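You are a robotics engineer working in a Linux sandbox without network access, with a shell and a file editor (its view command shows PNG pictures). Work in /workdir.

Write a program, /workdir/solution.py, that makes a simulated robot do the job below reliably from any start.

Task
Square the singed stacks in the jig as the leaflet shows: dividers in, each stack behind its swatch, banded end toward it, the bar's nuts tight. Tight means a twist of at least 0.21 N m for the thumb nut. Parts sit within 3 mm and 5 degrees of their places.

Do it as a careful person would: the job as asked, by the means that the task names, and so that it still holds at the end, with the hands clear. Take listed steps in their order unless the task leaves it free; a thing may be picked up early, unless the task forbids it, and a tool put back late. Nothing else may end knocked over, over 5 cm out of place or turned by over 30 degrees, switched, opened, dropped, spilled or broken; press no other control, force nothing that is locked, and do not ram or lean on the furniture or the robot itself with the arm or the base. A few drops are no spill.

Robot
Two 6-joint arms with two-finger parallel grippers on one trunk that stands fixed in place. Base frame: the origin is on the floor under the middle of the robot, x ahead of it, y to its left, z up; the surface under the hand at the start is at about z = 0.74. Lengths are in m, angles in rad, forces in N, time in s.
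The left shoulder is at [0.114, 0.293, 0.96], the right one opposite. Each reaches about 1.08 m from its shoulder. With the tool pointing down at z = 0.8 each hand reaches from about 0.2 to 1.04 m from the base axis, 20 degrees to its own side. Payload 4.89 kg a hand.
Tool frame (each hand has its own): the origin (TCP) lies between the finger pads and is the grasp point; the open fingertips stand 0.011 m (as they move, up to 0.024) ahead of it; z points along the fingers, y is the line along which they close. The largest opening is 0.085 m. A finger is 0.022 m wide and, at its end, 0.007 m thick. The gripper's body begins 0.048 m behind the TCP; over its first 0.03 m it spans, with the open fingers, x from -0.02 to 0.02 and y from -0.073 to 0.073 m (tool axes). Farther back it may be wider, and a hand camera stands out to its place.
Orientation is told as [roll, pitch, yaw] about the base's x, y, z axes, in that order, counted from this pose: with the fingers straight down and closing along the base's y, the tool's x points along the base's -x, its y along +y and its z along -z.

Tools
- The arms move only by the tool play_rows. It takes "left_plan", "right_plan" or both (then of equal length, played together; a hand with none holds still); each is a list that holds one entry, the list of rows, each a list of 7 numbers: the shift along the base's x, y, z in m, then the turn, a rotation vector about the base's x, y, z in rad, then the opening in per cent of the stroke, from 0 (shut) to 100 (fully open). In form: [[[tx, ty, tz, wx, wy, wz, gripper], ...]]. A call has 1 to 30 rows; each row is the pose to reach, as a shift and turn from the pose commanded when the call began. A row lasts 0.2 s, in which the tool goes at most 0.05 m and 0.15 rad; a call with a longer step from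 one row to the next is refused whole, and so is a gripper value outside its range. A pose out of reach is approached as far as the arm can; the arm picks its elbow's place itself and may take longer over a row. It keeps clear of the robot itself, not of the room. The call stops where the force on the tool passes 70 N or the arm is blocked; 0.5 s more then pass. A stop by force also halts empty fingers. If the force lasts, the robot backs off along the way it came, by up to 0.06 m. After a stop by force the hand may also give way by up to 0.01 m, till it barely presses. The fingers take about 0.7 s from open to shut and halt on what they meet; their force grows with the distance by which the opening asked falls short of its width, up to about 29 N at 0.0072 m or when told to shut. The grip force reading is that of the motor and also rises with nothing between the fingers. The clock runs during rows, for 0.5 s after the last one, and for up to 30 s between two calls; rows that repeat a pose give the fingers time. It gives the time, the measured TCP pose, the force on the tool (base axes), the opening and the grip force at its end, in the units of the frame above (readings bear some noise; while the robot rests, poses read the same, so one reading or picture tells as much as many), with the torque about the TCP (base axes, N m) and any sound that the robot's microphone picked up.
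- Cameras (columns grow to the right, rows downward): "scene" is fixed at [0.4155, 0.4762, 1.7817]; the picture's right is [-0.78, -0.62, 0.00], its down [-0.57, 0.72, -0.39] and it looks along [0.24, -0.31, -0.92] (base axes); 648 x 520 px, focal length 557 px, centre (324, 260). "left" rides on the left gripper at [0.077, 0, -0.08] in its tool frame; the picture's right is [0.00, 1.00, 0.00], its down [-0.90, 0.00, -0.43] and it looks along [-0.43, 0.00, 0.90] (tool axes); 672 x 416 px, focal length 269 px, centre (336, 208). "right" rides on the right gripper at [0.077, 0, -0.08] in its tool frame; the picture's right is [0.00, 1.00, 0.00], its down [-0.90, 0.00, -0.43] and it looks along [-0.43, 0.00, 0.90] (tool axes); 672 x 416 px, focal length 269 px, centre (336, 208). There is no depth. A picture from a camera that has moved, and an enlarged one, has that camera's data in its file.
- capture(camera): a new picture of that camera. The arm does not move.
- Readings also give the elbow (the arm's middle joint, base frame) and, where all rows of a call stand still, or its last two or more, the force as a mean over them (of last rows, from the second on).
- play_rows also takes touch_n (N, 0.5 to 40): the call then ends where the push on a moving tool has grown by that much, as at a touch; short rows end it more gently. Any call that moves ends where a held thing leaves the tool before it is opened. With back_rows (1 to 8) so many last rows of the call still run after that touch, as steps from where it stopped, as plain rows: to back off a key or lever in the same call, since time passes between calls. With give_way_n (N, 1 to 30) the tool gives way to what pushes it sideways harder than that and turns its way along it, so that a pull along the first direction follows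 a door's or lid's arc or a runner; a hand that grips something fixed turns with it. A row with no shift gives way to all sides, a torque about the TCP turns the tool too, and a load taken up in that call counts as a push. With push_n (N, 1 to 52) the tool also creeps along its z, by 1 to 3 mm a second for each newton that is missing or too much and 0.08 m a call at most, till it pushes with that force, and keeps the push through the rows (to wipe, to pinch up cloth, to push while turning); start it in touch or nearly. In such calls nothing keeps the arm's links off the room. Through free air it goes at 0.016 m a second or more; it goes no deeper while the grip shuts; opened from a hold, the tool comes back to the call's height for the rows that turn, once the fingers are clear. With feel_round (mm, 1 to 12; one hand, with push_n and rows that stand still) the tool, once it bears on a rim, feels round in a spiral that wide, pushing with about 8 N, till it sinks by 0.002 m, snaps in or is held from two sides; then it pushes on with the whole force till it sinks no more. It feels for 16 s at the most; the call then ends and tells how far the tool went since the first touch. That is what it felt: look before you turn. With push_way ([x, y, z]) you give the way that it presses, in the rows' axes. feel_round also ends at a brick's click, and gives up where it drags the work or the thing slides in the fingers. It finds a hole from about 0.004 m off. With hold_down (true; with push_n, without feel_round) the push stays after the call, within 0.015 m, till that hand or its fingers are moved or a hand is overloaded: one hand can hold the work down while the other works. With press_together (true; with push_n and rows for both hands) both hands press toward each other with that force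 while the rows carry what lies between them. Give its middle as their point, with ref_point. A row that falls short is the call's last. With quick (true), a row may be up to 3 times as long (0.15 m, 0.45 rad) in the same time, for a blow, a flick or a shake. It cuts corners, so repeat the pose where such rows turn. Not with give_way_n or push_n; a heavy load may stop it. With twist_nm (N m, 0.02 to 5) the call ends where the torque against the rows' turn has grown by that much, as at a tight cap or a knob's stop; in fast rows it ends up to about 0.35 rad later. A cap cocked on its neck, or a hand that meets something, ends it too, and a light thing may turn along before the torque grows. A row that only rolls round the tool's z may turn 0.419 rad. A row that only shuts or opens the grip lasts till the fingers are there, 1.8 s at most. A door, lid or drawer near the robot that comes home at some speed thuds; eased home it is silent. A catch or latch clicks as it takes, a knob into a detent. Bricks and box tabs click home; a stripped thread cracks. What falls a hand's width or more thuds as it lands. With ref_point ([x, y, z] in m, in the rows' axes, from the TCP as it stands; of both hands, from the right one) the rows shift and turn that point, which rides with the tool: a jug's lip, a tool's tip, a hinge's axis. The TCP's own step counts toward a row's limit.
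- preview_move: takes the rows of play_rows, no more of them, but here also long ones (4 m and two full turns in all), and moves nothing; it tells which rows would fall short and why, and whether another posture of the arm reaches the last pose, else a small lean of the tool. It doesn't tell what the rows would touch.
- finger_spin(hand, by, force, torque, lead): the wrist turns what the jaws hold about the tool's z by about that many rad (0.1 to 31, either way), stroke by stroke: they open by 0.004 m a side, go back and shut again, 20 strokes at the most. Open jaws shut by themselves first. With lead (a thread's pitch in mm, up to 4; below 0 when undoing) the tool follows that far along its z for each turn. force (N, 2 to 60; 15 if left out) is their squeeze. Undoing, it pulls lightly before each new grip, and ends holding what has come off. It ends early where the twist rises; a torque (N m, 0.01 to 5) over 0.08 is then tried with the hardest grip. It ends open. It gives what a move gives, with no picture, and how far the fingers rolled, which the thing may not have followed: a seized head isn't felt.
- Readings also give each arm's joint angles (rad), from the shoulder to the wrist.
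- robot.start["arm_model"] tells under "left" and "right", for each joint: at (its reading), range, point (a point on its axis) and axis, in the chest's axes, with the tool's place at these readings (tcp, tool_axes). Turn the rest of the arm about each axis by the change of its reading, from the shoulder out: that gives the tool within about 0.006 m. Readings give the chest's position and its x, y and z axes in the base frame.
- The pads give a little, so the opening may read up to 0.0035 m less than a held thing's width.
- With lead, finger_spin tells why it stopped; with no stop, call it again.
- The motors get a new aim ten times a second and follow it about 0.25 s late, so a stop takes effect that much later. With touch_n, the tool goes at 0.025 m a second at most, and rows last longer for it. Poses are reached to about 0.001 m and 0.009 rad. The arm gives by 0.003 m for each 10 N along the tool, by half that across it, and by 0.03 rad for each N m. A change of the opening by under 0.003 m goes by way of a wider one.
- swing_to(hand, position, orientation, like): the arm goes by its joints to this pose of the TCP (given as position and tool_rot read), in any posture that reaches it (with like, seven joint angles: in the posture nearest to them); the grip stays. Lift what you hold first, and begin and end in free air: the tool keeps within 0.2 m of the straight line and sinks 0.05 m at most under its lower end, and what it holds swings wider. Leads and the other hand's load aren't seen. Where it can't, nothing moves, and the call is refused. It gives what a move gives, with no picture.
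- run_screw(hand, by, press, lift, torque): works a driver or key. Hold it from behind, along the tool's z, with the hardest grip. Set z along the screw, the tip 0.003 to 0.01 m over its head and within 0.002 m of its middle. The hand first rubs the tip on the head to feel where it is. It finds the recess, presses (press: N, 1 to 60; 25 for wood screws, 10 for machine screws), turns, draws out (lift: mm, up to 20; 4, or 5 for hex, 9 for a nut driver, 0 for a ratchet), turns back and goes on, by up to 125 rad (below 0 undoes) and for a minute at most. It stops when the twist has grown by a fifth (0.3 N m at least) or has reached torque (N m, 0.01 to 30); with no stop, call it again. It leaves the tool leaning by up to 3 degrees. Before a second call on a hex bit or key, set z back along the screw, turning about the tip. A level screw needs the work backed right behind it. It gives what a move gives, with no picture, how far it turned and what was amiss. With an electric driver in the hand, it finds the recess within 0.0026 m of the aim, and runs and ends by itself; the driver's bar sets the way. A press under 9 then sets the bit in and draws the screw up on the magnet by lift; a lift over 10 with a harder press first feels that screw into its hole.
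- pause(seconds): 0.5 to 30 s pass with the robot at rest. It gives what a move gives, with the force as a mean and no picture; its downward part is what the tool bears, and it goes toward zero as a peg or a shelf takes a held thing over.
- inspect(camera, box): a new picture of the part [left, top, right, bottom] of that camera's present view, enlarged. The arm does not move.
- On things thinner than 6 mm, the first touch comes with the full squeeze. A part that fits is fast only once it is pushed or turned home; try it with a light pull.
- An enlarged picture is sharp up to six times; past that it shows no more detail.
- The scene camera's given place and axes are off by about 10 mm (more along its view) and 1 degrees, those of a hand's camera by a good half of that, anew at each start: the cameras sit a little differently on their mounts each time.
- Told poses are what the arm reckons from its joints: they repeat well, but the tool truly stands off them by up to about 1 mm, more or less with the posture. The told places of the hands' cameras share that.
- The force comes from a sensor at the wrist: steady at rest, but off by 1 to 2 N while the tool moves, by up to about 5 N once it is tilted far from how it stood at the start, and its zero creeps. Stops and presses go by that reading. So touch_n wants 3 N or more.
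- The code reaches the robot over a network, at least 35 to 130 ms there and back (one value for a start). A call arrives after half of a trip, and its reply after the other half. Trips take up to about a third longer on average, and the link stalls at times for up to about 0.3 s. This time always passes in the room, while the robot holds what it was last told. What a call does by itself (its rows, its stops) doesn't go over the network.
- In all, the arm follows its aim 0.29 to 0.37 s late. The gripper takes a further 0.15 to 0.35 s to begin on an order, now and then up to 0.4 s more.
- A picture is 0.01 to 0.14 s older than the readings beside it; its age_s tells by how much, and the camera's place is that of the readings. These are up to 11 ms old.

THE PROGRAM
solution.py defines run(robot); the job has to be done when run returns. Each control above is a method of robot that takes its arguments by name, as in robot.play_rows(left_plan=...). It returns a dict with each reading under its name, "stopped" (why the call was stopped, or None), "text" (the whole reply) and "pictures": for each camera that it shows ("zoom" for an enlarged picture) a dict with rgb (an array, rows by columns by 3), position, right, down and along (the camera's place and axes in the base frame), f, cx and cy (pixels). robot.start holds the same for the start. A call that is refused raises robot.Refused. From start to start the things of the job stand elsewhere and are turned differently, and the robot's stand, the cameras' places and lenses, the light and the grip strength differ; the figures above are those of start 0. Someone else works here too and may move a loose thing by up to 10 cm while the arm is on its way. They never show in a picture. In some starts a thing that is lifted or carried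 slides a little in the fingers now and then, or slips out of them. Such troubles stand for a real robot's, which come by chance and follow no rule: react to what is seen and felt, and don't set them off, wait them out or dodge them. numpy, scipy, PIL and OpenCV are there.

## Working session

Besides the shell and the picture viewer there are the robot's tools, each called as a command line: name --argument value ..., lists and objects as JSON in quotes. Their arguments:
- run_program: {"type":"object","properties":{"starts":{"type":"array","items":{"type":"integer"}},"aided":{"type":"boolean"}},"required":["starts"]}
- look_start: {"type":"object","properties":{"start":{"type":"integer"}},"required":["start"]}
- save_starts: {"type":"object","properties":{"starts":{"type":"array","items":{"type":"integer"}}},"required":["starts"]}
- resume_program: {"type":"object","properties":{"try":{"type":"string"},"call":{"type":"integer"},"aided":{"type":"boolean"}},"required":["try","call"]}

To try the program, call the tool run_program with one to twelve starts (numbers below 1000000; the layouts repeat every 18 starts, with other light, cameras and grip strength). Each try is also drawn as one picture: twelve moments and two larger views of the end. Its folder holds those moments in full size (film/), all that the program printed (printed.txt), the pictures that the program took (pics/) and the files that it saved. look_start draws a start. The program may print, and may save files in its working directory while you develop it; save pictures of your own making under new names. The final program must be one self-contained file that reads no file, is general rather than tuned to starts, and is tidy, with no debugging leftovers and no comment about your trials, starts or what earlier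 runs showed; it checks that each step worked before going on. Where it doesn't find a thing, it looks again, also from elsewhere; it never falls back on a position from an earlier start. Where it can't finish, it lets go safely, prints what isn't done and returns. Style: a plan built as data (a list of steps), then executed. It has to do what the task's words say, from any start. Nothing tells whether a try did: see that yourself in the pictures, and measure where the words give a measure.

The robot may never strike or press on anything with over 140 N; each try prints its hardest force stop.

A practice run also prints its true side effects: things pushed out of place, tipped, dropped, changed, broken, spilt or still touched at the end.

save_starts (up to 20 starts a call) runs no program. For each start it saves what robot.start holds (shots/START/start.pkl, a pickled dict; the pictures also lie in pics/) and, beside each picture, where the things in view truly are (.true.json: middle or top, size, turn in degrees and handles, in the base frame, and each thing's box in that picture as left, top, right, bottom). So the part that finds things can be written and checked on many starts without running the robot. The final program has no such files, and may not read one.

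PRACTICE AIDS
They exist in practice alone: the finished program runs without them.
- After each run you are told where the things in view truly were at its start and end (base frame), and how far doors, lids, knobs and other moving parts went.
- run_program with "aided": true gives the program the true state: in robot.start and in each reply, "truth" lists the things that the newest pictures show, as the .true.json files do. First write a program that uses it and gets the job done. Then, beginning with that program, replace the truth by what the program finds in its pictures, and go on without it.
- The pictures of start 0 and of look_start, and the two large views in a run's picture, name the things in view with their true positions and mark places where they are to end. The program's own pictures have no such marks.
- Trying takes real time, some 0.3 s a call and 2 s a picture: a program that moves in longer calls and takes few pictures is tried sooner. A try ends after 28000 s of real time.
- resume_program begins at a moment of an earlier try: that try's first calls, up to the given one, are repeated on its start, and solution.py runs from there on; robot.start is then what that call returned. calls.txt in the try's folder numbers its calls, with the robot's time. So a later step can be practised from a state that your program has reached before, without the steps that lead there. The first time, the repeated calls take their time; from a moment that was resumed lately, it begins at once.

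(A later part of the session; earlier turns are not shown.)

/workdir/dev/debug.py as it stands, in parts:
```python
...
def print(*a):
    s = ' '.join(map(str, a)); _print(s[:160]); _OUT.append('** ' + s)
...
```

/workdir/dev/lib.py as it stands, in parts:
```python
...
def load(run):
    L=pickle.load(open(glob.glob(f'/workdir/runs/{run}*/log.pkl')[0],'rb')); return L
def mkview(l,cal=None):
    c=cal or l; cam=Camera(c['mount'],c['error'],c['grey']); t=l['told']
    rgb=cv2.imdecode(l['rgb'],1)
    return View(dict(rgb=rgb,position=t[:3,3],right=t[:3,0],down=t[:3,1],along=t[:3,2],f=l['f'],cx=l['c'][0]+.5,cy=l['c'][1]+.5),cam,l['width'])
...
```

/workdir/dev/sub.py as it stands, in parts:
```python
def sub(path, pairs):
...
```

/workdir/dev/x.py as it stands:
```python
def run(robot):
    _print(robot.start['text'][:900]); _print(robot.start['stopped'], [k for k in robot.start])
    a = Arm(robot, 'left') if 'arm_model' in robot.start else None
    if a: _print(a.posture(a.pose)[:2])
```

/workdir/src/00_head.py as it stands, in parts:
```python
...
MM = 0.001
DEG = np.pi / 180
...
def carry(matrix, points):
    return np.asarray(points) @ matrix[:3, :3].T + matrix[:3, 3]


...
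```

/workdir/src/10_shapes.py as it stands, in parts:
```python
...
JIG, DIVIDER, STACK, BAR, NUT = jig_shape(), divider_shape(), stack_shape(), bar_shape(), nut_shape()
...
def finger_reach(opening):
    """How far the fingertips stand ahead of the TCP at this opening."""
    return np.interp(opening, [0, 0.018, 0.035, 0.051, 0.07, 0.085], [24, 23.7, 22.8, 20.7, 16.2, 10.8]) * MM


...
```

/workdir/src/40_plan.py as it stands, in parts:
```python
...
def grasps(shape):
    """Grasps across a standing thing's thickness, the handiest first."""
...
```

```bash
cd /workdir && cat src/30_arm.py src/40_plan.py
```

```text
# --------------------------------------------------------------------- arm

class Arm:
    """One arm: its reach, its moves and its latest readings."""

    STROKE = 0.0852

    def __init__(self, robot, side):
        self.robot, self.side = robot, side
        self.reply = robot.start
        self.opening = self.width
        model = robot.start["arm_model"][side]
        points = np.array(model["point"]) + robot.start["chest position"]
        axes, tcp = np.array(model["axis"]), np.add(model["tcp"], robot.start["chest position"])
        wrist = points[6] + axes[6] * ((points[5] - points[6]) @ axes[6])
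        self.base = points[0]
        self.upper, self.fore = (np.linalg.norm(np.cross(points[j] - points[i], axes[1])) for i, j in ((1, 3), (3, 4)))
        self.wrist_length = abs((wrist - points[4]) @ axes[5])
        self.hand_length = np.linalg.norm(wrist - tcp)
        self.sideways = (wrist - self.base) @ axes[1]
        self.roll_limit = model["range"][6][1]

    def reading(self, name):
        return self.reply[f"{self.side}_{name}"]

    @property
    def pose(self):
        rotation = Rotation.from_euler("xyz", self.reading("tool_rot")).as_matrix()
        return pose(self.reading("position"), rotation) @ POINTING_DOWN

    @property
    def width(self):
        return self.reading("grip_width")

    def posture(self, tool):
        """For a tool pose: reach to spare, the last joint's angle, and points along wrist and forearm."""
        x_axis, _, z_axis, tcp = tool[:3].T
        wrist = tcp - self.hand_length * z_axis
        out = wrist - self.base
        bearing = np.arctan2(out[1], out[0]) - np.arcsin(np.clip(self.sideways / np.hypot(*out[:2]), -1, 1))
        across = np.array([-np.sin(bearing), np.cos(bearing), 0])
        link = unit(np.cross(z_axis, across))
        bend = wrist - self.wrist_length * link
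        hinge = bend - across * self.sideways
        spare = self.upper + self.fore - np.linalg.norm(hinge - self.base)
        roll = np.arctan2(np.cross(link, x_axis) @ z_axis, -link @ x_axis)
        links = [wrist + 0.06 * z_axis, wrist, (wrist + bend) / 2, bend, (bend + hinge) / 2, hinge,
                 *(hinge + part * (self.base - hinge) for part in (0.1, 0.2, 0.3))]
        return spare, roll, np.array(links)

    def reaches(self, tool, spare=0.003):
        has, roll, _ = self.posture(tool)
        return has > spare and abs(roll) < self.roll_limit - 0.1

    def within_reach(self, tool):
        """The pose, drawn toward the shoulder as far as the arm's reach asks."""
        inward = unit((self.base - tool[:3, 3]) * (1, 1, 0))
        return shift(*inward * 1.2 * max(0, 0.002 - self.posture(tool)[0])) @ tool

    def route(self, start, goal, stride=1.0):
        """Tool poses along a straight line, yawing the way round that the last joint allows."""
        def split(tool):
            yaw = np.arctan2(-tool[0, 1], tool[1, 1])
            return yaw, turn(z=-yaw) @ pose(rotation=tool[:3, :3])

        (yaw, tilt), (goal_yaw, goal_tilt) = split(start), split(goal)
        sweep = wrap(goal_yaw - yaw)
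        sweep += 2 * np.pi * round((self.posture(goal)[1] - self.posture(start)[1] - sweep) / (2 * np.pi))
        lean, way = rotvec(goal_tilt @ tilt.T), goal[:3, 3] - start[:3, 3]
        rows = max(np.linalg.norm(way) / 0.045, (abs(sweep) + np.linalg.norm(lean)) / 0.14) / stride
        pace = np.ones(int(rows) + 2)
        pace[0] = pace[-1] = 0.5
        return [pose(start[:3, 3] + part * way) @ turn(z=yaw + part * sweep) @ turn(*(part * lean)) @ tilt
                for part in np.cumsum(pace) / pace.sum()]

    def call(self, control, **arguments):
        self.reply = getattr(self.robot, control)(**arguments)
        return self.reply["stopped"] or next((name for name in self.reply if "out of reach" in name), None)

    def play(self, rows, **options):
        """Plays rows of shift and turn at the present opening; tells why they were stopped, if they were."""
        percent = float(np.clip(100 * self.opening / self.STROKE, 0, 100))
        plan = [[*map(float, row), percent] for row in rows]
        return self.call("play_rows", **{f"{self.side}_plan": [plan]}, **options)

    def follow(self, route, start=None):
        """Plays a route of tool poses. start is the present pose, where a picture told it more finely."""
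        here = self.pose if start is None else start
        for first in range(0, len(route), 29):
            leg = route[first:first + 29]
            rows = [[*(tool[:3, 3] - here[:3, 3]), *rotvec(tool @ inverse(here))] for tool in leg]
            stopped = self.play(rows + rows[-1:])
            if stopped:
                raise Setback(f"the arm was stopped on its way: {stopped}")
            here = leg[-1]

    def move(self, goal, start=None, stride=1.0):
        self.follow(self.route(self.pose if start is None else start, goal, stride), start)

    def lower(self, legs, touch):
        """Goes down by legs of (depth, step) until the push grows by touch. Tells whether it did."""
        steps = [np.full(count, depth / count) for depth, step in legs if depth > 0
                 for count in [int(np.ceil(depth / step))]]
        steps = np.concatenate(steps)
        for first in range(0, len(steps), 30):
            if self.play([[0, 0, -depth, 0, 0, 0] for depth in np.cumsum(steps[first:first + 30])], touch_n=touch):
                return True
        return False

    def grip(self, opening):
        self.opening = opening
        self.play([[0] * 6] * 4)


# -------------------------------------------------------- room and grasps

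class Terrain:
    """How high things stand over each millimetre of the table."""

    def __init__(self, things):
        corners = np.vstack([thing.corners for thing in things])[:, :2]
        self.origin = corners.min(0) - 40 * MM
        self.heights = np.zeros(self.cells(corners.max(0) + 40 * MM)[::-1], np.float32)
        self.grown = {}
        for thing in things:
            for cloud, planes in zip(thing.shape.solids.clouds, thing.shape.solids.planes):
                self.add(carry(thing.pose, cloud), planes @ inverse(thing.pose))

    def cells(self, places):
        return np.rint((places - self.origin) / MM).astype(np.int32)

    def add(self, corners, planes):
        cells = self.cells(corners[:, :2])
        low, high = cells.min(0), cells.max(0) + 1
        covered = cv2.fillConvexPoly(np.zeros((high - low)[::-1], np.uint8), cv2.convexHull(cells - low), 1)
        x, y = np.meshgrid(*(self.origin[axis] + np.arange(low[axis], high[axis]) * MM for axis in (0, 1)))
        tops = np.min([-(a * x + b * y + d) / c for a, b, c, d in planes if c > 0.1], 0)
        patch = self.heights[low[1]:high[1], low[0]:high[0]]
        np.maximum(patch, covered * np.minimum(tops, corners[:, 2].max()), out=patch, casting="unsafe")

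    def shortfall(self, points, margin_mm):
        """How far the points must rise to clear everything by the margin; below 0 if they do."""
        if margin_mm not in self.grown:
            kernel = cv2.getStructuringElement(cv2.MORPH_ELLIPSE, (2 * margin_mm + 1,) * 2)
            self.grown[margin_mm] = cv2.dilate(self.heights, kernel)
        columns, rows = np.clip(self.cells(points[:, :2]), 0, np.array(self.heights.shape[::-1]) - 1).T
        return (self.grown[margin_mm][rows, columns] + margin_mm * MM - points[:, 2]).max()

    def margin(self, points):
        """The widest of a few margins, in mm, that the points keep."""
        return next((margin for margin in (6, 4, 2, 1) if self.shortfall(points, margin) < 0), 0)


@dataclass
class Grasp:
    """The tool's pose in a thing's frame, the thing's width there, and how awkward the grasp is."""
    hold: np.ndarray
    width: float
    cost: float


HEFT = {"divider": 0.35, "stack": 0.6, "bar": 0.6, "nut": 0.0}
CENTRE_OF_MASS = {"divider": 0.0, "stack": -7.5 * MM, "bar": 0.0, "nut": 0.0}


@functools.lru_cache
def grasps(shape):
    """Grasps across a standing thing's thickness, the handiest first."""
    width = shape.high[0] - shape.low[0]
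    tip = finger_reach(width)
    pad = block(span(10 * MM, 2 * MM), [0], tip - np.arange(1, 38, 2) * MM)
    if shape is NUT:
        return [Grasp(shift(z=tip + 4 * MM) @ turn(z=yaw * DEG) @ POINTING_DOWN, width, 0) for yaw in range(0, 360, 15)]
    ends = [point for point, tangent in zip(*shape.outline) if abs(tangent[0]) > 0.9 and abs(point[1]) > 0.08]
    found = []
    for y, lean, half_turn in itertools.product(span(shape.high[1] - 14 * MM, 6 * MM), span(70, 5), (0, 1)):
        if abs(lean) < 40 and lean % 10:
            continue
        column = block([0], [y], np.arange(0, 0.12, 0.5 * MM))
        top = column[shape.solids.distance(column) < 1e-6][:, 2].max()
        for depth in ([-1 * MM] if shape is BAR else np.array([0, 5, 10, 15, 20]) * MM):
            hold = (shift(0, y, top - depth) @ turn(x=lean * DEG) @ turn(z=(half_turn + 0.5) * np.pi)
                    @ POINTING_DOWN @ shift(z=12 * MM - tip))
            points = carry(hold, pad)
            touching = points[shape.solids.distance(points) < 0]
            if len(touching) < 40 or points[:, 2].min() < 1.5 * MM:
                continue
            spread = np.linalg.norm(touching - touching.mean(0), axis=1).mean()
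            lever = abs(touching[:, 1].mean() - CENTRE_OF_MASS[shape.name])
            sights = carry(inverse(hold), ends) - (77 * MM, 0, -80 * MM)
            angles = np.arctan2(sights[:, 0], sights[:, 2]) / DEG
            blind = (angles.max() > 8) + 0.3 * (angles.min() < -60)
            cost = (HEFT[shape.name] * (lever / spread / 2) ** 1.5 + (lean / 40) ** 2 + 1.5 * blind
                    + 1.5 * (1 - len(touching) / len(pad)))
            found.append(Grasp(hold, width, cost))
    return sorted(found, key=lambda grasp: grasp.cost)


MARGIN_COST = {6: 0, 4: 0.2, 2: 0.7, 1: 2.0, 0: np.inf}
PLAY_TO_TAKE, PLAY_TO_LEAVE = 9 * MM, 5 * MM


def pose_cost(arm, terrain, tool, width, play):
    """How tight it is for the arm to work the fingers at this pose and to rise from it; inf if it cannot."""
    if not (arm.reaches(tool) and arm.reaches(shift(z=0.13) @ tool)):
        return np.inf
    spare, _, links = arm.posture(tool)
    if terrain.shortfall((links[:, None] + JOINT_BALL).reshape(-1, 3), 6) > 0:
        return np.inf
    hand = carry(tool, hand_points(round(width / MM), round((width + play) / MM)))
    return MARGIN_COST[terrain.margin(hand)] + max(0, 1 - spare / 0.015)


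def best_grasp(arm, thing, others, seats):
    """The handiest (cost, grasp, seat) for moving a thing to one of the seats; None if there is none."""
    terrain, best = Terrain(others), None
    for grasp in grasps(thing.shape):
        if best and grasp.cost >= best[0]:
            break
        cost = grasp.cost + pose_cost(arm, terrain, thing.pose @ grasp.hold, grasp.width, PLAY_TO_TAKE)
        if cost >= (best[0] if best else np.inf) or thing.shape.solids.distance(carry(grasp.hold, HAND_BODY)).min() < 5 * MM:
            continue
        for seat in seats:
            total = cost + pose_cost(arm, terrain, seat @ grasp.hold, grasp.width, PLAY_TO_LEAVE)
            total += 0.05 * np.linalg.norm(rotvec(inverse(thing.pose) @ seat))
            if total < (best[0] if best else np.inf):
                best = total, grasp, seat
    return best
```

```bash
cd /workdir && cat src/50_job.py; cat dev/debug.py dev/lib.py dev/resume.py dev/sub.py
```

```text
# --------------------------------------------------------------------- job

PARTS = [(DIVIDER, "red")] * 3 + [(STACK, colour) for colour in ("blue", "brown", "black", "grey")] \
    + [(NUT, "brass")] * 2 + [(BAR, "steel")]
SURE = 0.56
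LOOK_Z = 1.06
PARKED = shift(0.34, -0.38, 1.15) @ POINTING_DOWN
# Distance and bearing (degrees) from the shoulder.
LOOKOUTS = [(0.52, -5), (0.76, 5), (0.74, -22), (0.58, -52), (0.55, -32)]
MORE_LOOKOUTS = [(0.66, -58), (0.4, -40), (0.66, -38), (0.79, -8), (0.65, 22)]
# Yaw, pitch and roll in degrees.
SIDES = [(-135, 10, 0), (-80, -20, 0), (-45, 25, 0), (0, 0, 22), (45, -15, 0), (120, 15, 0)]


class Job:
    """What is known of the table, and the steps of the work."""

    def __init__(self, robot):
        self.robot = robot
        self.arm, self.idle = Arm(robot, "left"), Arm(robot, "right")
        self.camera = Camera(inverse(self.arm.pose) @ camera_pose(robot.start["pictures"]["left"]))
        self.things, self.jig, self.bays = [], None, {}
        self.held = self.in_hand = None

    def others(self, thing):
        return [other for other in self.things if other is not thing]

    # ---- moving and looking

    def clear_heights(self, route):
        """For each tool pose, the TCP's height at which the arm and its load clear everything."""
        if not self.things:
            return np.full(len(route), LOOK_Z)
        terrain = Terrain(self.others(self.held))
        body = hand_points(*(5 * round(opening / 0.005) for opening in (self.arm.width, max(self.arm.opening, 0.015))))
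        if self.held:
            body = np.vstack([body, carry(self.in_hand, self.held.shape.skin)])
        joints = [(self.arm.posture(tool)[2][:, None] + JOINT_BALL).reshape(-1, 3) for tool in route]
        return np.array([tool[2, 3] + terrain.shortfall(np.vstack([carry(tool, body), balls]), 14)
                         for tool, balls in zip(route, joints)])

    def travel(self, goal):
        """Goes straight up, across over whatever stands between, and straight down to a tool pose."""
        start = self.arm.pose
        route = [start] + self.arm.route(start, goal, 0.21)
        heights = np.maximum(maximum_filter1d(self.clear_heights(route), 9), [tool[2, 3] for tool in route])
        heights = np.minimum(np.maximum.accumulate(heights), np.maximum.accumulate(heights[::-1])[::-1])
        steps = np.arange(len(route))
        heights = (heights - 6 * MM * np.abs(steps[:, None] - steps)).max(1)
        across = [self.arm.within_reach(raised(route[step], heights[step])) for step in [*steps[:-1:4], -1]]
        self.arm.follow(self.arm.route(start, across[0]) + across + self.arm.route(across[-1], goal))

    def look(self, zoom=1.0):
        if zoom == 1:
            picture = self.robot.capture(camera="left")["pictures"]["left"]
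        else:
            centre = np.array([self.robot.start["pictures"]["left"][name] for name in ("cx", "cy")])
            box = np.r_[centre - centre / zoom, centre + centre / zoom].round().astype(int).tolist()
            picture = self.robot.inspect(camera="left", box=box)["pictures"]["zoom"]
        return View(picture, self.camera, self.arm.width)

    def look_at(self, target, yaw, pitch=10 * DEG, roll=0.0, height=LOOK_Z, zoom=1.0):
        """Takes a picture centred on a point, leaning outward as far as the arm's reach asks."""
        outward = unit(np.cross(target - self.arm.base, UP))
        for lean in np.arange(0, 60, 5) * DEG:
            tool = turn(*(outward * lean)) @ turn(z=yaw) @ turn(x=roll) @ turn(y=pitch) @ POINTING_DOWN
            _, _, sightline, eye = (tool @ self.camera.mount)[:3].T
            tool[:3, 3] = target - eye + sightline * (height + eye[2] - target[2]) / min(sightline[2], -0.3)
            if self.arm.reaches(tool, 0.02):
                self.travel(tool)
                break
        return self.look(zoom)

    def look_round(self, lookouts):
        views = []
        for distance, bearing in lookouts:
            tool = shift(*self.arm.base[:2], 1.15) @ turn(z=bearing * DEG) @ shift(x=distance) @ POINTING_DOWN
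            self.travel(tool)
            views.append(self.look())
            self.mounts.append(untwist(inverse(self.camera.mount) @ inverse(self.arm.pose) @ views[-1].told))
        return views

    def cells(self, centre=None, radius=1.1):
        """Places on the table to search: round a centre, or all within the arm's reach."""
        cells = block(span(radius, 7 * MM), span(radius, 7 * MM))
        cells = cells[np.linalg.norm(cells, axis=1) < radius] + (self.arm.base if centre is None else centre)[:2]
        return cells[cells[:, 0] > 0.2]

    # ---- finding things

    def survey(self):
        """Clears the idle arm away, finds the jig, calibrates the camera on it, and finds the parts."""
        self.idle.move(raised(self.idle.pose, PARKED[2, 3]))
        self.idle.move(PARKED)
        self.mounts = []
        views = self.look_round(LOOKOUTS)
        self.camera.mount = self.camera.mount @ twist(np.mean(self.mounts, 0))
        self.camera.grey = grey_of(views)
        close_views = self.find_jig(views) or self.find_jig(self.look_round(MORE_LOOKOUTS))
        if not close_views:
            raise GiveUp("the jig is not to be seen")
        self.read_swatches(close_views)
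        missing = self.find_parts(PARTS + [(LEAFLET, "white")], views, self.cells(self.jig.middle, 0.56))
        if missing:
            missing = self.find_parts(missing, views + self.look_round(MORE_LOOKOUTS), self.cells())
        for shape, colour in missing:
            if shape is not LEAFLET:
                raise GiveUp(f"a {colour} {shape.name} is not to be seen")

    def find_jig(self, views):
        """Finds the jig and calibrates the camera on it. Returns the close views taken, if that worked."""
        stances = [shift(z=TABLE_Z + rise) for rise in span(15 * MM, 15 * MM)]
        guesses = [(sight(Thing(JIG, "wooden", place @ turn(z=angle)), view, 15 * MM), view) for view in views
                   for place in search(JIG, "wooden", [view], self.cells(), stances, 1) for angle in (0, np.pi)]
        if not guesses:
            return None
        (jig, _), _ = max(guesses, key=lambda guess: guess[0][1] * len(guess[1].visible_edges(guess[0][0], [])[0]))
        target = np.r_[jig.pose[:2, 3], TABLE_Z + 0.04]
        close_views = [self.look_at(target, *np.multiply(side, DEG), zoom=1.5) for side in SIDES]
        results = []
        for angle in (0, np.pi):
            self.camera.error = pose()
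            guess = Thing(JIG, "wooden", shift(*target[:2], TABLE_Z) @ turn(z=heading(jig.pose) + angle))
            results.append((np.median(calibrate(guess, close_views + views)), guess, self.camera.error))
        share, self.jig, self.camera.error = max(results, key=lambda result: result[0])
        if share < 0.6:
            self.camera.error = pose()
            return None
        self.things.append(self.jig)
        return close_views

    def read_swatches(self, views):
        """Tells from the swatches' colours which stack belongs in which bay."""
        def match(colour, bay):
            spots = carry(self.jig.pose, block(bay + span(9, 3), [-97], [WALL + 0.2]) * MM)
            marks = [view.likeness(colour)[rows[shown], columns[shown]] for view in views
                     for rows, columns, shown in [view.lookup(view.project(spots))]]
            return np.concatenate(marks).mean()

        colours = [colour for shape, colour in PARTS if shape is STACK]
        matches = {(colour, bay): match(colour, bay) for colour in colours for bay in BAYS}
        order = max(itertools.permutations(colours), key=lambda order: sum(matches[pair] for pair in zip(order, BAYS)))
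        self.bays = dict(zip(order, BAYS))

    def find_parts(self, wanted, views, cells):
        """Adds the wanted things that the views show; returns those that they do not."""
        missing, candidates = [], {}
        for shape, colour in wanted:
            if (shape, colour) not in candidates:
                stances = [shift(z=self.jig.pose[2, 3] + rise) for rise in (0, BOARD)[:1 + (shape is not LEAFLET)]]
                candidates[shape, colour] = detect(shape, colour, views, cells, self.things, stances)
            found = [thing for certainty, thing in candidates[shape, colour] if certainty > (0.3 if shape is LEAFLET else SURE)
                     and thing not in self.things and not overlaps(thing, self.things)]
            self.things += found[:1]
            missing += [] if found else [(shape, colour)]
        return missing

    def find_again(self, thing):
        """Looks for a thing that is not where it was: first round that place, then everywhere."""
        bearing = np.arctan2(*(thing.middle - self.arm.base)[1::-1])
        views = [self.look_at(thing.middle, bearing + side) for side in (-0.8, 0.8)]
        stances = [shift(z=self.jig.pose[2, 3] + rise) for rise in (0, BOARD)]
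        for cells, lookouts in ((self.cells(thing.middle, 0.16), []), (self.cells(), LOOKOUTS)):
            views += self.look_round(lookouts)
            found = detect(thing.shape, thing.colour, views, cells, self.others(thing), stances)
            found = [match for certainty, match in found if certainty > SURE and not overlaps(match, self.others(thing))]
            if found:
                thing.pose = found[0].pose
                return
        raise GiveUp(f"the {thing} is lost")

    def refit(self, thing, views, leeway=STANDING):
        """Refits a thing that should be where it was. Tells whether the views show it there."""
        known = thing.pose
        if fit(thing, views, self.things, leeway) * tint(thing, views, self.things) > SURE:
            return True
        thing.pose = known
        return False

    # ---- taking and placing

    def seats(self, thing):
        """The poses, in the jig's frame, in which a thing may end."""
        if thing.shape is STACK:
            return [shift(self.bays[thing.colour] * MM, 0, FLOOR * MM)]
        if thing.shape is BAR:
            return [shift(0, STUDS[0][1] * MM, SHOULDER * MM) @ turn(z=side * np.pi / 2) for side in (-1, 1)]
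        if thing.shape is DIVIDER:
            seats = [shift(x * MM, 0, FLOOR * MM) @ turn(z=angle) for x in SLOTS for angle in (0, np.pi)]
        else:
            seats = [shift(x * MM, y * MM, SHOULDER * MM + BAR.high[2]) for x, y in STUDS]
        taken = [other.seat[:3, 3] for other in self.others(thing) if other.shape is thing.shape and other.seat is not None]
        return [seat for seat in seats if not any(np.allclose(seat[:3, 3], place) for place in taken)]

    def plan(self, thing):
        angles = np.arange(0, 360, 30 if thing.shape is NUT else 360) * DEG
        seats = [self.jig.pose @ seat @ turn(z=angle) for seat in self.seats(thing) for angle in angles]
        return best_grasp(self.arm, thing, self.others(thing), seats)

    def take(self, thing):
        """Grips a thing and lifts it clear of what stands round it. Returns the seat that it is to go to."""
        self.arm.opening = self.arm.STROKE
        for _ in range(5):
            choice = self.plan(thing)
            if not choice:
                raise Setback(f"there is no room to take the {thing}")
            _, grasp, seat = choice
            believed = thing.pose
            tool = believed @ grasp.hold
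            hover = raised(tool, max(*self.clear_heights([tool]), thing.corners[:, 2].max() + 0.06))
            self.travel(hover)
            view = self.look()
            if not self.refit(thing, [view]):
                self.find_again(thing)
            if np.abs(thing.corners - carry(believed, thing.shape.solids.corners)).max() < 4 * MM:
                break
        else:
            raise Setback(f"the {thing} does not stay put")
        tool = thing.pose @ grasp.hold
        self.arm.opening = grasp.width + PLAY_TO_TAKE
        self.arm.move(raised(tool, hover[2, 3]), start=view.tool)
        self.arm.grip(self.arm.opening)
        if self.arm.lower([(hover[2, 3] - tool[2, 3], 5 * MM)], touch=6):
            raise Setback(f"the fingers met something on their way to the {thing}")
        self.arm.grip(0)
        self.held, self.in_hand = thing, inverse(grasp.hold)
        self.check_grip()
        self.arm.move(raised(self.arm.pose, self.arm.pose[2, 3] + 20 * MM), stride=0.2)
        self.check_grip()
        return inverse(self.jig.pose) @ seat

    def check_grip(self):
        width = self.held.shape.high[0] - self.held.shape.low[0]
        if not -5 * MM < self.arm.width - width < 2 * MM:
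            raise Setback(f"the {self.held} is not in the fingers as it should be")

    def see_load(self):
        """Measures in one picture how the load sits in the fingers and where the jig is. Returns the tool's pose."""
        self.check_grip()
        view, thing = self.look(), self.held
        thing.pose = expected = view.tool @ self.in_hand
        leeway = freedom(1, 5, 3, 0.3, 0.3, 0.3) if thing.shape is NUT else freedom(1, 5, 5, 3, 0.3, 0.3)
        if fit(thing, [view], [], leeway, radii=(1.6, 0.9, 0.6)) < 0.8:
            thing.pose = expected
            slides = nudges(x=span(6 * MM, 6 * MM), z=span(6 * MM, 6 * MM), about_y=span(5 * DEG, 5 * DEG))
            best_fit(thing, [view], [], view.tool @ slides @ self.in_hand, freedom(1, 15, 15, 10, 0.3, 0.3))
        self.in_hand = inverse(view.tool) @ thing.pose
        if not self.refit(self.jig, [view], freedom(2, 2, 0.3, 0.05, 0.05, 0.3)):
            pass
        return view.tool

    def line_up(self, seat, rise):
        """Brings the load to rest straight over its seat."""
        self.travel(shift(z=rise) @ self.jig.pose @ seat @ inverse(self.in_hand))
        for _ in range(4):
            tool = self.see_load()
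            goal = shift(z=rise) @ self.jig.pose @ seat
            miss = np.abs(self.held.corners - carry(goal, self.held.shape.solids.corners)).max()
            self.arm.move(goal @ inverse(self.in_hand), start=tool, stride=0.3)
            if miss < 2 * MM:
                return
        raise Setback(f"the {self.held} keeps sliding in the fingers")

    def let_go(self):
        """Opens the fingers a little and rises clear."""
        width = self.arm.width if self.held is None else self.held.shape.high[0] - self.held.shape.low[0]
        self.arm.grip(min(width + PLAY_TO_LEAVE, self.arm.STROKE))
        if self.held:
            self.held.pose, self.held = self.arm.pose @ self.in_hand, None
        here = self.arm.pose
        self.arm.move(raised(here, max(*self.clear_heights([here]), here[2, 3] + 0.03)), stride=0.4)
        self.arm.grip(self.arm.STROKE)

    def misfit(self, thing, seat):
        """How far a thing is from a seat, in m and in rad."""
        error = inverse(self.jig.pose @ seat) @ thing.pose
        return np.linalg.norm(carry(error, thing.shape.middle) - thing.shape.middle), np.linalg.norm(rotvec(error))

    def put(self, thing):
        """Takes a divider, a stack or the bar, sets it in its seat and checks that it sits there."""
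        seat = self.take(thing)
        mouth = {DIVIDER: WALL - FLOOR, STACK: DIVIDER.high[2] / MM, BAR: STUD_TIP - SHOULDER}[thing.shape] * MM
        for _ in range(3):
            self.line_up(seat, mouth + 8 * MM)
            self.arm.lower([(16 * MM, 2 * MM), (mouth - 11 * MM, 5 * MM), (6 * MM, 1 * MM)], touch=7)
            self.check_grip()
            if (inverse(self.jig.pose @ seat) @ self.arm.pose @ self.in_hand)[2, 3] < 2.5 * MM:
                break
        else:
            raise Setback(f"the {thing} does not go in")
        self.let_go()
        self.check_seat(thing, seat)

    def check_seat(self, thing, seat):
        """Looks from two heights whether a thing sits in its seat."""
        yaw = np.arctan2(-self.arm.pose[0, 1], self.arm.pose[1, 1])
        views = [self.look(), self.look_at(thing.middle, yaw, height=1.02)]
        self.refit(self.jig, views)
        thing.pose = self.jig.pose @ seat
        starts = thing.pose @ nudges(y=span(5 * MM, 5 * MM), z=[0, 5 * MM])
        if best_fit(thing, views, self.things, starts, freedom(3, 10, 3, 1.5, 1, 1)) < SURE:
            raise Setback(f"the {thing} is not where it was put")
        distance, angle = self.misfit(thing, seat)
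        if distance > 2.3 * MM or angle > 3 * DEG:
            raise Setback(f"the {thing} sits {distance / MM:.1f} mm and {angle / DEG:.1f} degrees off")
        thing.seat = seat

    def screw(self, nut):
        seat = self.take(nut)
        self.line_up(seat, STUD_TIP * MM - seat[2, 3] + 5 * MM)
        self.arm.lower([(12 * MM, 0.5 * MM)], touch=4)
        for _ in range(5):
            self.arm.call("finger_spin", hand="left", by=25, lead=1.25, torque=0.3)
            print(self.arm.reply["text"][-900:])
        self.let_go()
        self.check_seat(nut, seat)

    def fit_part(self, shape, colour):
        waiting = [thing for thing in self.things if thing.shape is shape and thing.colour == colour and thing.seat is None]
        (self.screw if shape is NUT else self.put)(max(waiting, key=lambda thing: np.linalg.norm(thing.middle - self.arm.base)))


PLAN = [
    ("look over the table", Job.survey),
    ("first divider", Job.fit_part, DIVIDER, "red"),
    ("second divider", Job.fit_part, DIVIDER, "red"),
    ("third divider", Job.fit_part, DIVIDER, "red"),
    ("blue stack", Job.fit_part, STACK, "blue"),
    ("black stack", Job.fit_part, STACK, "black"),
    ("brown stack", Job.fit_part, STACK, "brown"),
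    ("grey stack", Job.fit_part, STACK, "grey"),
    ("clamp bar", Job.fit_part, BAR, "steel"),
    ("first thumb nut", Job.fit_part, NUT, "brass"),
    ("second thumb nut", Job.fit_part, NUT, "brass"),
]


def run(robot):
    job = Job(robot)
    for name, step, *arguments in PLAN:
        try:
            step(job, *arguments)
        except (Setback, GiveUp) as trouble:
            print(name, trouble)
            return


# ---- debug hooks
import time as _time, pickle as _pickle, traceback as _tb
np.set_printoptions(precision=1, suppress=True, linewidth=200)
_LOG = []; _J = [None]; _N = [0]; _OUT = []
_print = print
def print(*a):
    s = ' '.join(map(str, a)); _print(s[:160]); _OUT.append('** ' + s)
def _p(*a): _OUT.append(' '.join(map(str, a)))
def _six(m): return untwist(m) / freedom(1, 1, 1, 1, 1, 1)
def _wrap(owner, name, after):
    f = owner[name] if isinstance(owner, dict) else getattr(owner, name)
    def g(*a, **k):
        r = f(*a, **k); after(r, *a, **k); return r
    if isinstance(owner, dict): owner[name] = g
    else: setattr(owner, name, g)
def _call(r, arm, control, **k):
    q = arm.reply; opts = {a: b for a, b in k.items() if 'plan' not in a}
    n = [len(b[0]) for a, b in k.items() if 'plan' in a]
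    _p(f'   [{_N[0]}] t={q["t"]:.0f} {control[:4]} {arm.side[0]} {n} {opts or ""} p={arm.pose[:3, 3] * 1e3} w={arm.width * 1e3:.1f} F={np.array(arm.reading("ft_force"))} T={np.array(arm.reading("ft_torque")) * 100} {r or ""}',
       {a: b for a, b in q.items() if not a.startswith(('left_', 'right_', 'chest', 'left joints', 'right joints')) and a not in ('t', 'text', 'stopped', 'pictures', 'arm_model', 'truth')} or '')
    _N[0] += 1
VERBOSE = True
_wrap(Arm, 'call', _call)
_pic = [0]
def _look(v, job, zoom=1):
    _LOG.append(dict(rgb=np.uint8(v.rgb), told=v.told, f=v.focal, c=v.centre, width=job.arm.width, mount=job.camera.mount, error=job.camera.error, grey=job.camera.grey,
                     things=[(t.shape.name, t.colour, t.pose) for t in job.things], held=job.held and job.things.index(job.held), in_hand=job.in_hand))
    v.n = len(_LOG) - 1; _p(f'   [{_N[0]}] pic {v.n}'); _N[0] += 1
_wrap(Job, 'look', _look)
_depth = [0]
_fit = fit
def fit(thing, views, others, *a, **k):
    p = thing.pose; r = _fit(thing, views, others, *a, **k)
    if not _depth[0]: _p(f'  fit {thing} v{[v.n for v in views]} sup={r:.2f} tint={tint(thing, views, others):.2f} d={_six(inverse(p) @ thing.pose)}')
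    return r
def _quiet(name, after):
    f = globals()[name]
    def g(*a, **k):
        _depth[0] += 1; t = _time.process_time()
        try: r = f(*a, **k)
        finally: _depth[0] -= 1
        if after and not _depth[0]: _p(f'  {name} {_time.process_time() - t:.1f}s', after(r, *a, **k))
        return r
    globals()[name] = g
_quiet('detect', lambda r, sh, c, *a: f'{c} {sh.name} ' + ' '.join(f'{q:.2f}{t.middle * 1e3}{heading(t.pose) / DEG:.0f}' for q, t in r[:4]))
_quiet('calibrate', lambda r, j, v: f'{r * 100} err={_six(v[0].camera.error)} jig={j.pose[:3, 3] * 1e3} {heading(j.pose) / DEG:.1f}')
_quiet('sight', None)
_quiet('best_fit', lambda r, t, v, o, *a: f'{t} v{[x.n for x in v]} sup={r:.2f} crisp={crispness(t, v, o):.2f}')
def _bg(b, arm, thing, *a):
    if not b: return f'{thing} None'
    g = b[1]; z = g.hold[:3, 2]; tip = carry(g.hold, [0, 0, finger_reach(g.width)])
    return f'{thing} cost={b[0]:.1f} tip y={tip[1] * 1e3:.0f} z={tip[2] * 1e3:.0f} lean={np.arctan2(z[1], -z[2]) / DEG:.0f} cam={g.hold[1, 0]:.1f}'
_quiet('best_grasp', _bg)
_wrap(Job, 'misfit', lambda r, job, thing, seat: _p(f'  misfit {thing} {_six(inverse(job.jig.pose @ seat) @ thing.pose)}'))
_wrap(Job, 'see_load', lambda r, job, *a: _p(f'  load in tool {job.in_hand[:3, 3] * 1e3} in jig {(inverse(job.jig.pose) @ job.held.middle.reshape(3,1).tolist().__add__([[1]]))[:3,0] * 1e3} tilt {np.arcsin(job.held.pose[2, 1]) / DEG:.1f}'))
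_wrap(Job, 'read_swatches', lambda r, job, v: _p(job.bays))
_init = Job.__init__
def _i(self, robot): _J[0] = self; _init(self, robot)
Job.__init__ = _i
_STATES = {}; _RESUME = None
def _save(job, key):
    _STATES[key] = dict(calls=_N[0], cam=(job.camera.mount, job.camera.error, job.camera.grey), bays=job.bays, opening=job.arm.opening,
                        things=[(t.shape.name, t.colour, t.pose, t.seat) for t in job.things])
    _p(f'== step {key} at call {_N[0]}')
def _restore(job, S):
    job.camera.mount, job.camera.error, job.camera.grey = S['cam']; job.bays = S['bays']; job.arm.opening = S['opening']; job.mounts = []
    sh = {s.name: s for s in (JIG, DIVIDER, STACK, BAR, NUT, LEAFLET)}
    job.things = [Thing(sh[n], c, p, s) for n, c, p, s in S['things']]; job.jig = job.things[0]; _N[0] = S['calls']
def _stepper(k, step):
    def g(job, *a):
        if _RESUME and k < _RESUME[0]: return
        if _RESUME and k == _RESUME[0]: _restore(job, _RESUME[1])
        _save(job, k); return step(job, *a)
    return g
PLAN = [(e[0], _stepper(k, e[1]), *e[2:]) for k, e in enumerate(PLAN)]
_run = run
def run(robot):
    try: _run(robot)
    except Exception: print(_tb.format_exc()[-700:]); _print(_tb.format_exc()[-500:])
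    finally:
        open('log.txt', 'w').write('\n'.join(_OUT) + '\n')
        for l in _LOG: l['rgb'] = cv2.imencode('.png', l['rgb'])[1]
        _pickle.dump(_LOG, open('log.pkl', 'wb')); _pickle.dump(_STATES, open('states.pkl', 'wb'))
import glob, pickle, time, sys, json
for _f in sorted(glob.glob('/workdir/src/[0-9]*.py')): exec(compile(open(_f).read(), _f, 'exec'))
from sheet import sheet
np.set_printoptions(precision=2, suppress=True, linewidth=170)
KIND={'squaring jig':(JIG,'wooden'),'divider':(DIVIDER,'red'),'clamp bar':(BAR,'steel'),'thumb nut':(NUT,'brass')}
for _c in('black','blue','grey','brown'): KIND[_c+' lining stack']=(STACK,_c)
def true_things(T):
    out=[]
    for t in T:
        if t['name'] in KIND:
            sh,c=KIND[t['name']]
            out.append(Thing(sh,c,shift(*t['centre'][:2],t['centre'][2]-t['size'][2]/2)@turn(z=(t['yaw']+(90 if sh is BAR else 0))*DEG)))
    return out
def overlay(view,things,gain=1.0):
    im=np.clip(view.rgb*gain,0,255).astype(np.uint8)
    for t in things:
        p,_=view.visible_edges(t,things)
        for u in view.project(carry(t.pose,p)): im[int(round(u[1])),int(round(u[0]))]=(0,255,0)
    return im
SH={s.name:s for s in (JIG,DIVIDER,STACK,BAR,NUT,LEAFLET)}
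def load(run):
    L=pickle.load(open(glob.glob(f'/workdir/runs/{run}*/log.pkl')[0],'rb')); return L
def mkview(l,cal=None):
    c=cal or l; cam=Camera(c['mount'],c['error'],c['grey']); t=l['told']
    rgb=cv2.imdecode(l['rgb'],1)
    return View(dict(rgb=rgb,position=t[:3,3],right=t[:3,0],down=t[:3,1],along=t[:3,2],f=l['f'],cx=l['c'][0]+.5,cy=l['c'][1]+.5),cam,l['width'])
def mkthings(l): return [Thing(SH[n],c,p) for n,c,p in l['things']]
import sys,pickle,glob,os,base64
run,k=sys.argv[1],int(sys.argv[2])
S=pickle.load(open(glob.glob(f'/workdir/runs/{run}*/states.pkl')[0],'rb'))[k]
extra=open(sys.argv[3]).read() if len(sys.argv)>3 else ''
open('/workdir/dev/x.py','w').write(f"import base64\n_RESUME=({k},_pickle.loads(base64.b64decode({base64.b64encode(pickle.dumps(S))!r})))\n"+extra)
os.system('/workdir/build.sh dev/x.py'); print('call',S['calls'])
def sub(path, pairs):
    path='/workdir/'+path; s=open(path).read()
    for a,b in pairs:
        if isinstance(a,tuple):
            i=s.index(a[0]); j=s.index(a[1],i) if a[1] else len(s); s=s[:i]+b+s[j:]
        else:
            assert a in s,(path,a); s=s.replace(a,b)
    open(path,'w').write(s)
```

```bash
cd /workdir && ls runs runs/012_start3 runs/012_start3/film dev && sed -n '/== step 8/,$p' runs/012_start3/log.txt | cut -c1-260
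```

```text
dev:
ba.py
ba2.py
base.py
collect.py
debug.py
lib.py
meas.py
mj.py
ms.py
orth.py
reach.py
resume.py
sheet.py
sub.py
t1.py
t2.py
t3.py
t4.py
t5.py
t6.py
t7.py
t8.py
x.py

runs:
002_start0
003_start3
004_start3
005_start3
006_start3
007_start0
007_start4
008_start0
008_start10
008_start14
008_start15
008_start16
008_start4
008_start7
008_start8
009_start3
010_start3
011_start3
012_start3

runs/012_start3:
calls.txt
film
film.png
log.pkl
log.txt
pics
printed.txt
solution.py
states.pkl

runs/012_start3/film:
00_0s.png
01_24s.png
02_57s.png
03_106s.png
04_125s.png
05_152s.png
06_178s.png
07_211s.png
08_254s.png
09_304s.png
10_364s.png
11_421s.png
== step 8 at call 152
  best_grasp 0.3s steel bar cost=3.3 tip y=0 z=3 lean=0 cam=1.0
   [152] t=388 play l [19]  p=[402.1 -87.1 823. ] w=85.2 F=[ 0.7  0.2 -0.6] T=[-2. 11.  1.]  
   [153] pic 41
  fit steel bar v[41] sup=1.00 tint=1.00 d=[-0.  -1.4 -1.6 -0.1  0.   0. ]
   [154] t=389 play l [3]  p=[403.2 -87.1 823.3] w=37.2 F=[ 0.3  0.1 -1. ] T=[-1.  4.  0.]  
   [155] t=391 play l [4]  p=[403.2 -87.1 823.3] w=37.2 F=[ 0.1  0.  -0.8] T=[1. 0. 0.]  
   [156] t=394 play l [10] {'touch_n': 6} p=[403.  -87.2 773.6] w=37.2 F=[ 0.3 -0.1 -0.4] T=[1. 5. 1.]  
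   [157] t=396 play l [4]  p=[403.  -87.1 773.6] w=28.0 F=[ 0.3  0.2 -0.4] T=[11. 16. -7.]  
   [158] t=398 play l [5]  p=[402.5 -87.2 793.7] w=28.0 F=[ 0.1 -0.1 -3.8] T=[ 2.  0. -1.]  
   [159] t=403 play l [20]  p=[757.2 158.2 924.3] w=28.0 F=[-0.1  0.  -3.2] T=[ 1. -1.  0.]  
   [160] pic 42
  fit steel bar v[42] sup=1.00 tint=1.00 d=[-0.5  0.  -0.1  0.  -0.  -0.2]
  fit wooden jig v[42] sup=0.85 tint=1.00 d=[1.6 0.5 0.1 0.  0.  0. ]
  load in tool [ 0.  -0.5 26.3] in jig [ -2.   -3.9 164.7] tilt -0.0
   [161] t=404 play l [3]  p=[755.5 157.4 924.5] w=28.0 F=[ 0.   0.4 -3.3] T=[-6.  1.  1.]  
   [162] pic 43
  fit steel bar v[43] sup=1.00 tint=1.00 d=[-0.  -0.   0.1 -0.  -0.  -0. ]
  fit wooden jig v[43] sup=0.89 tint=1.00 d=[0.2 0.1 0.1 0.  0.  0. ]
  load in tool [ 0.  -0.5 26.2] in jig [ -0.4  -4.4 164.8] tilt -0.1
   [163] t=406 play l [3]  p=[755.6 156.4 924.5] w=28.0 F=[ 0.1  0.1 -3.8] T=[-2.  3. -1.]  
   [164] t=408 play l [18] {'touch_n': 7} p=[755.4 156.4 915.3] w=28.0 F=[ 0.3  0.3 -2.6] T=[ 3. -3. -3.] stopped in row 8 (left hand): the force on the tool changed by as much as was asked; the commanded pose now lies on the row's line, as far along as the to
   [165] t=410 play l [7]  p=[755.8 157.5 924.7] w=28.0 F=[ 0.3  0.2 -3. ] T=[-2.  4.  0.]  
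   [166] pic 44
  fit steel bar v[44] sup=0.99 tint=1.00 d=[ 0.   0.  -0.   0.1  0.   0. ]
  fit wooden jig v[44] sup=0.90 tint=1.00 d=[ 0.1 -0.3  0.1  0.   0.   0. ]
  load in tool [ 0.  -0.5 26.2] in jig [ -0.6  -4.1 164.9] tilt -0.0
   [167] t=412 play l [3]  p=[754.7 156.5 924.8] w=28.0 F=[ 0.2  0.3 -3. ] T=[-3.  3.  0.]  
   [168] t=414 play l [18] {'touch_n': 7} p=[755.  156.4 915.1] w=28.0 F=[ 0.2  0.  -1.8] T=[-4.  9. -2.] stopped in row 8 (left hand): the force on the tool changed by as much as was asked; the commanded pose now lies on the row's line, as far along as the to
   [169] t=417 play l [7]  p=[755.3 157.7 924.5] w=28.0 F=[ 0.   0.2 -2.7] T=[-2.  0.  1.]  
   [170] pic 45
  fit steel bar v[45] sup=0.99 tint=1.00 d=[ 0.  -0.  -0.   0.1  0.   0. ]
  fit wooden jig v[45] sup=0.88 tint=1.00 d=[ 0.   0.   0.1  0.   0.  -0. ]
  load in tool [ 0.  -0.5 26.3] in jig [ -0.6  -4.7 164.7] tilt 0.0
   [171] t=418 play l [3]  p=[755.4 157.1 924.7] w=28.0 F=[ 0.3  0.  -3.1] T=[1. 6. 0.]  
   [172] t=421 play l [18] {'touch_n': 7} p=[755.4 157.2 915.4] w=28.0 F=[ 0.2  0.3 -2.2] T=[-11.  11.   0.] stopped in row 9 (left hand): the force on the tool changed by as much as was asked; the commanded pose now lies on the row's line, as far along as the
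** clamp bar the steel bar does not go in
```

View /workdir/start0/pics/000_scene.png

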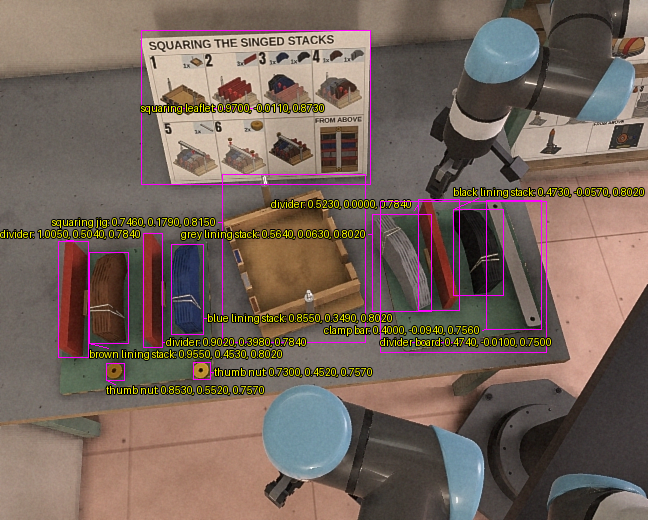

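```bash
cd /workdir && cat dev/sheet.py && cat > tmp/a.py <<'E'
import sys; sys.path.insert(0,'/workdir/dev')
exec(open('/workdir/dev/lib.py').read())
L=load('012')
ims=[]
for i in (41,42):
    v=mkview(L[i]); ims.append(np.uint8(v.rgb))
cv2.imwrite('/workdir/tmp/a.png',np.hstack(ims)[...,::-1])
E
python3 tmp/a.py
```

```text
import numpy as np, cv2
def sheet(ims, path, cols=3, scale=1.0, labels=None):
    h=max(i.shape[0] for i in ims); w=max(i.shape[1] for i in ims)
    rows=(len(ims)+cols-1)//cols
    S=np.zeros((rows*h,cols*w,3),np.uint8)
    for k,i in enumerate(ims):
        i=np.ascontiguousarray(i).copy()
        if i.ndim==2: i=cv2.cvtColor(i,cv2.COLOR_GRAY2RGB)
        if labels is not None: cv2.putText(i,str(labels[k]),(5,20),0,0.6,(255,255,0),2)
        S[(k//cols)*h:(k//cols)*h+i.shape[0],(k%cols)*w:(k%cols)*w+i.shape[1]]=i
    if scale!=1: S=cv2.resize(S,None,fx=scale,fy=scale,interpolation=cv2.INTER_AREA if scale<1 else cv2.INTER_CUBIC)
    cv2.imwrite(path,S[...,::-1])
```

View /workdir/tmp/a.png

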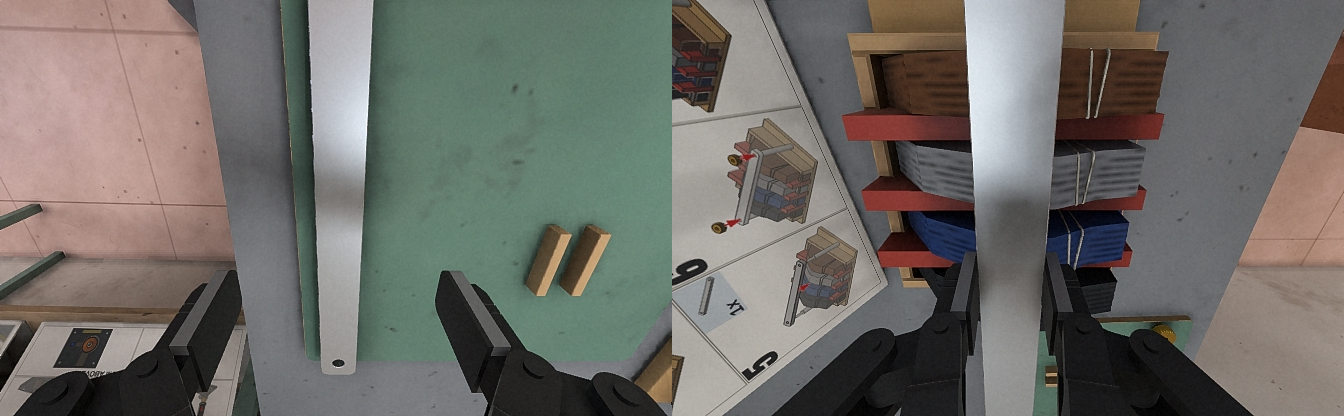

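```bash
cd /workdir && cat > tmp/a.py <<'E'
import sys; sys.path.insert(0,'/workdir/dev')
from sub import sub
sub('src/40_plan.py',[
("""        for depth in ([-1 * MM] if shape is BAR else np.array([0, 5, 10, 15, 20]) * MM):
""","""        depths = [-11 * np.sin(abs(lean) * DEG) + 12 * (1 - np.cos(lean * DEG))] if shape is BAR else [0, 5, 10, 15, 20]
        for depth in np.multiply(depths, MM):
"""),
("+ 1.5 * blind","+ BLINDNESS[shape.name] * blind"),
('CENTRE_OF_MASS = {','BLINDNESS = {"divider": 1.5, "stack": 1.5, "bar": 8.0}\nCENTRE_OF_MASS = {'),
])
exec(open('/workdir/dev/lib.py').read())
for g in grasps(BAR)[:60:2]:
    z = g.hold[:3, 2]; tip = carry(g.hold, [0, 0, finger_reach(g.width)])
    print(f'cost={g.cost:.1f} tip y={tip[1] * 1e3:.0f} z={tip[2] * 1e3:.1f} lean={np.arctan2(z[1], -z[2]) / DEG:.0f} cam={g.hold[1, 0]:.1f}')
E
python3 tmp/a.py; ls shots | head -30; python3 -c "
import json,glob
f=glob.glob('/workdir/shots/3/**/*scene.true.json',recursive=True)[0]
for t in json.load(open(f))['things'] if isinstance(json.load(open(f)),dict) else json.load(open(f)): print(t)
" | cut -c1-220
```

```text
cost=5.8 tip y=-44 z=5.8 lean=20 cam=-0.9
cost=5.9 tip y=-10 z=11.5 lean=-60 cam=-0.5
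cost=5.9 tip y=10 z=11.5 lean=60 cam=-0.5
cost=6.1 tip y=4 z=11.5 lean=60 cam=-0.5
cost=6.1 tip y=-4 z=11.5 lean=-60 cam=-0.5
cost=6.1 tip y=-30 z=7.5 lean=-30 cam=-0.9
cost=6.1 tip y=-16 z=11.5 lean=-60 cam=-0.5
cost=6.1 tip y=16 z=11.5 lean=60 cam=-0.5
cost=6.2 tip y=-11 z=12.0 lean=-65 cam=-0.4
cost=6.2 tip y=11 z=12.0 lean=65 cam=-0.4
cost=6.4 tip y=-17 z=12.0 lean=-65 cam=-0.4
cost=6.4 tip y=17 z=12.0 lean=65 cam=-0.4
cost=6.4 tip y=5 z=12.0 lean=65 cam=-0.4
cost=6.4 tip y=-5 z=12.0 lean=-65 cam=-0.4
cost=6.5 tip y=-2 z=11.5 lean=60 cam=-0.5
cost=6.5 tip y=2 z=11.5 lean=-60 cam=-0.5
cost=6.5 tip y=-22 z=11.5 lean=-60 cam=-0.5
cost=6.6 tip y=-11 z=12.3 lean=-70 cam=-0.3
cost=6.6 tip y=11 z=12.3 lean=70 cam=-0.3
cost=6.7 tip y=-17 z=12.3 lean=-70 cam=-0.3
cost=6.7 tip y=17 z=12.3 lean=70 cam=-0.3
cost=6.7 tip y=-23 z=12.0 lean=-65 cam=-0.4
cost=6.7 tip y=23 z=12.0 lean=65 cam=-0.4
cost=6.7 tip y=-50 z=5.8 lean=20 cam=-0.9
cost=6.7 tip y=-42 z=7.5 lean=30 cam=-0.9
cost=6.8 tip y=-1 z=12.0 lean=65 cam=-0.4
cost=6.8 tip y=1 z=12.0 lean=-65 cam=-0.4
cost=6.8 tip y=5 z=12.3 lean=70 cam=-0.3
cost=6.8 tip y=-5 z=12.3 lean=-70 cam=-0.3
cost=6.8 tip y=-36 z=7.5 lean=-30 cam=-0.9
0
1
10
11
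12
13
14
15
16
17
2
3
4
5
6
7
8
9
{'name': 'squaring jig', 'centre': [0.761, 0.156, 0.815], 'size': [0.274, 0.206, 0.151], 'yaw': -135.0, 'tilt': 0, 'foot_top_z': [0.74, 0.891], 'box': [230, 161, 400, 319]}
{'name': 'black lining stack', 'centre': [0.477, -0.053, 0.802], 'size': [0.032, 0.178, 0.106], 'yaw': -133.0, 'tilt': 0, 'foot_top_z': [0.749, 0.855], 'box': [404, 132, 486, 193]}
{'name': 'blue lining stack', 'centre': [0.878, 0.384, 0.802], 'size': [0.032, 0.178, 0.106], 'yaw': -133.0, 'tilt': 0, 'foot_top_z': [0.749, 0.855], 'box': [209, 299, 297, 383]}
{'name': 'grey lining stack', 'centre': [0.576, 0.052, 0.802], 'size': [0.032, 0.178, 0.106], 'yaw': 47.0, 'tilt': 0, 'foot_top_z': [0.749, 0.855], 'box': [366, 155, 444, 226]}
{'name': 'brown lining stack', 'centre': [0.976, 0.49, 0.802], 'size': [0.032, 0.178, 0.106], 'yaw': -133.0, 'tilt': 0, 'foot_top_z': [0.749, 0.855], 'box': [142, 357, 233, 448]}
{'name': 'divider', 'centre': [1.025, 0.542, 0.784], 'size': [0.016, 0.206, 0.07], 'yaw': -133.0, 'tilt': 0, 'foot_top_z': [0.749, 0.819], 'box': [95, 377, 203, 490]}
{'name': 'divider', 'centre': [0.924, 0.434, 0.784], 'size': [0.016, 0.206, 0.07], 'yaw': -133.0, 'tilt': 0, 'foot_top_z': [0.749, 0.819], 'box': [171, 315, 273, 416]}
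{'name': 'divider', 'centre': [0.529, 0.003, 0.784], 'size': [0.016, 0.206, 0.07], 'yaw': -133.0, 'tilt': 0, 'foot_top_z': [0.749, 0.819], 'box': [382, 144, 470, 214]}
{'name': 'clamp bar', 'centre': [0.403, -0.087, 0.756], 'size': [0.274, 0.028, 0.014], 'yaw': -43.0, 'tilt': 0, 'foot_top_z': [0.749, 0.763], 'box': [417, 132, 527, 191]}
{'name': 'thumb nut', 'centre': [0.872, 0.586, 0.757], 'size': [0.03, 0.03, 0.017], 'yaw': 137.0, 'tilt': 0, 'foot_top_z': [0.749, 0.766], 'box': [242, 451, 263, 474]}
{'name': 'thumb nut', 'centre': [0.774, 0.456, 0.757], 'size': [0.03, 0.03, 0.017], 'yaw': 67.0, 'tilt': 0, 'foot_top_z': [0.749, 0.766], 'box': [306, 370, 325, 390]}
{'name': 'divider board', 'centre': [0.48, -0.006, 0.75], 'size': [0.28, 0.28, 0.021], 'yaw': -133.0, 'tilt': 0, 'foot_top_z': [0.74, 0.761], 'box': [353, 139, 530, 257]}
{'name': 'squaring leaflet', 'centre': [0.92, -0.069, 0.873], 'size': [0.42, 0.193, 0.265], 'yaw': -127.0, 'tilt': 0, 'foot_top_z': [0.74, 1.005], 'box': [122, 20, 329, 254]}
```

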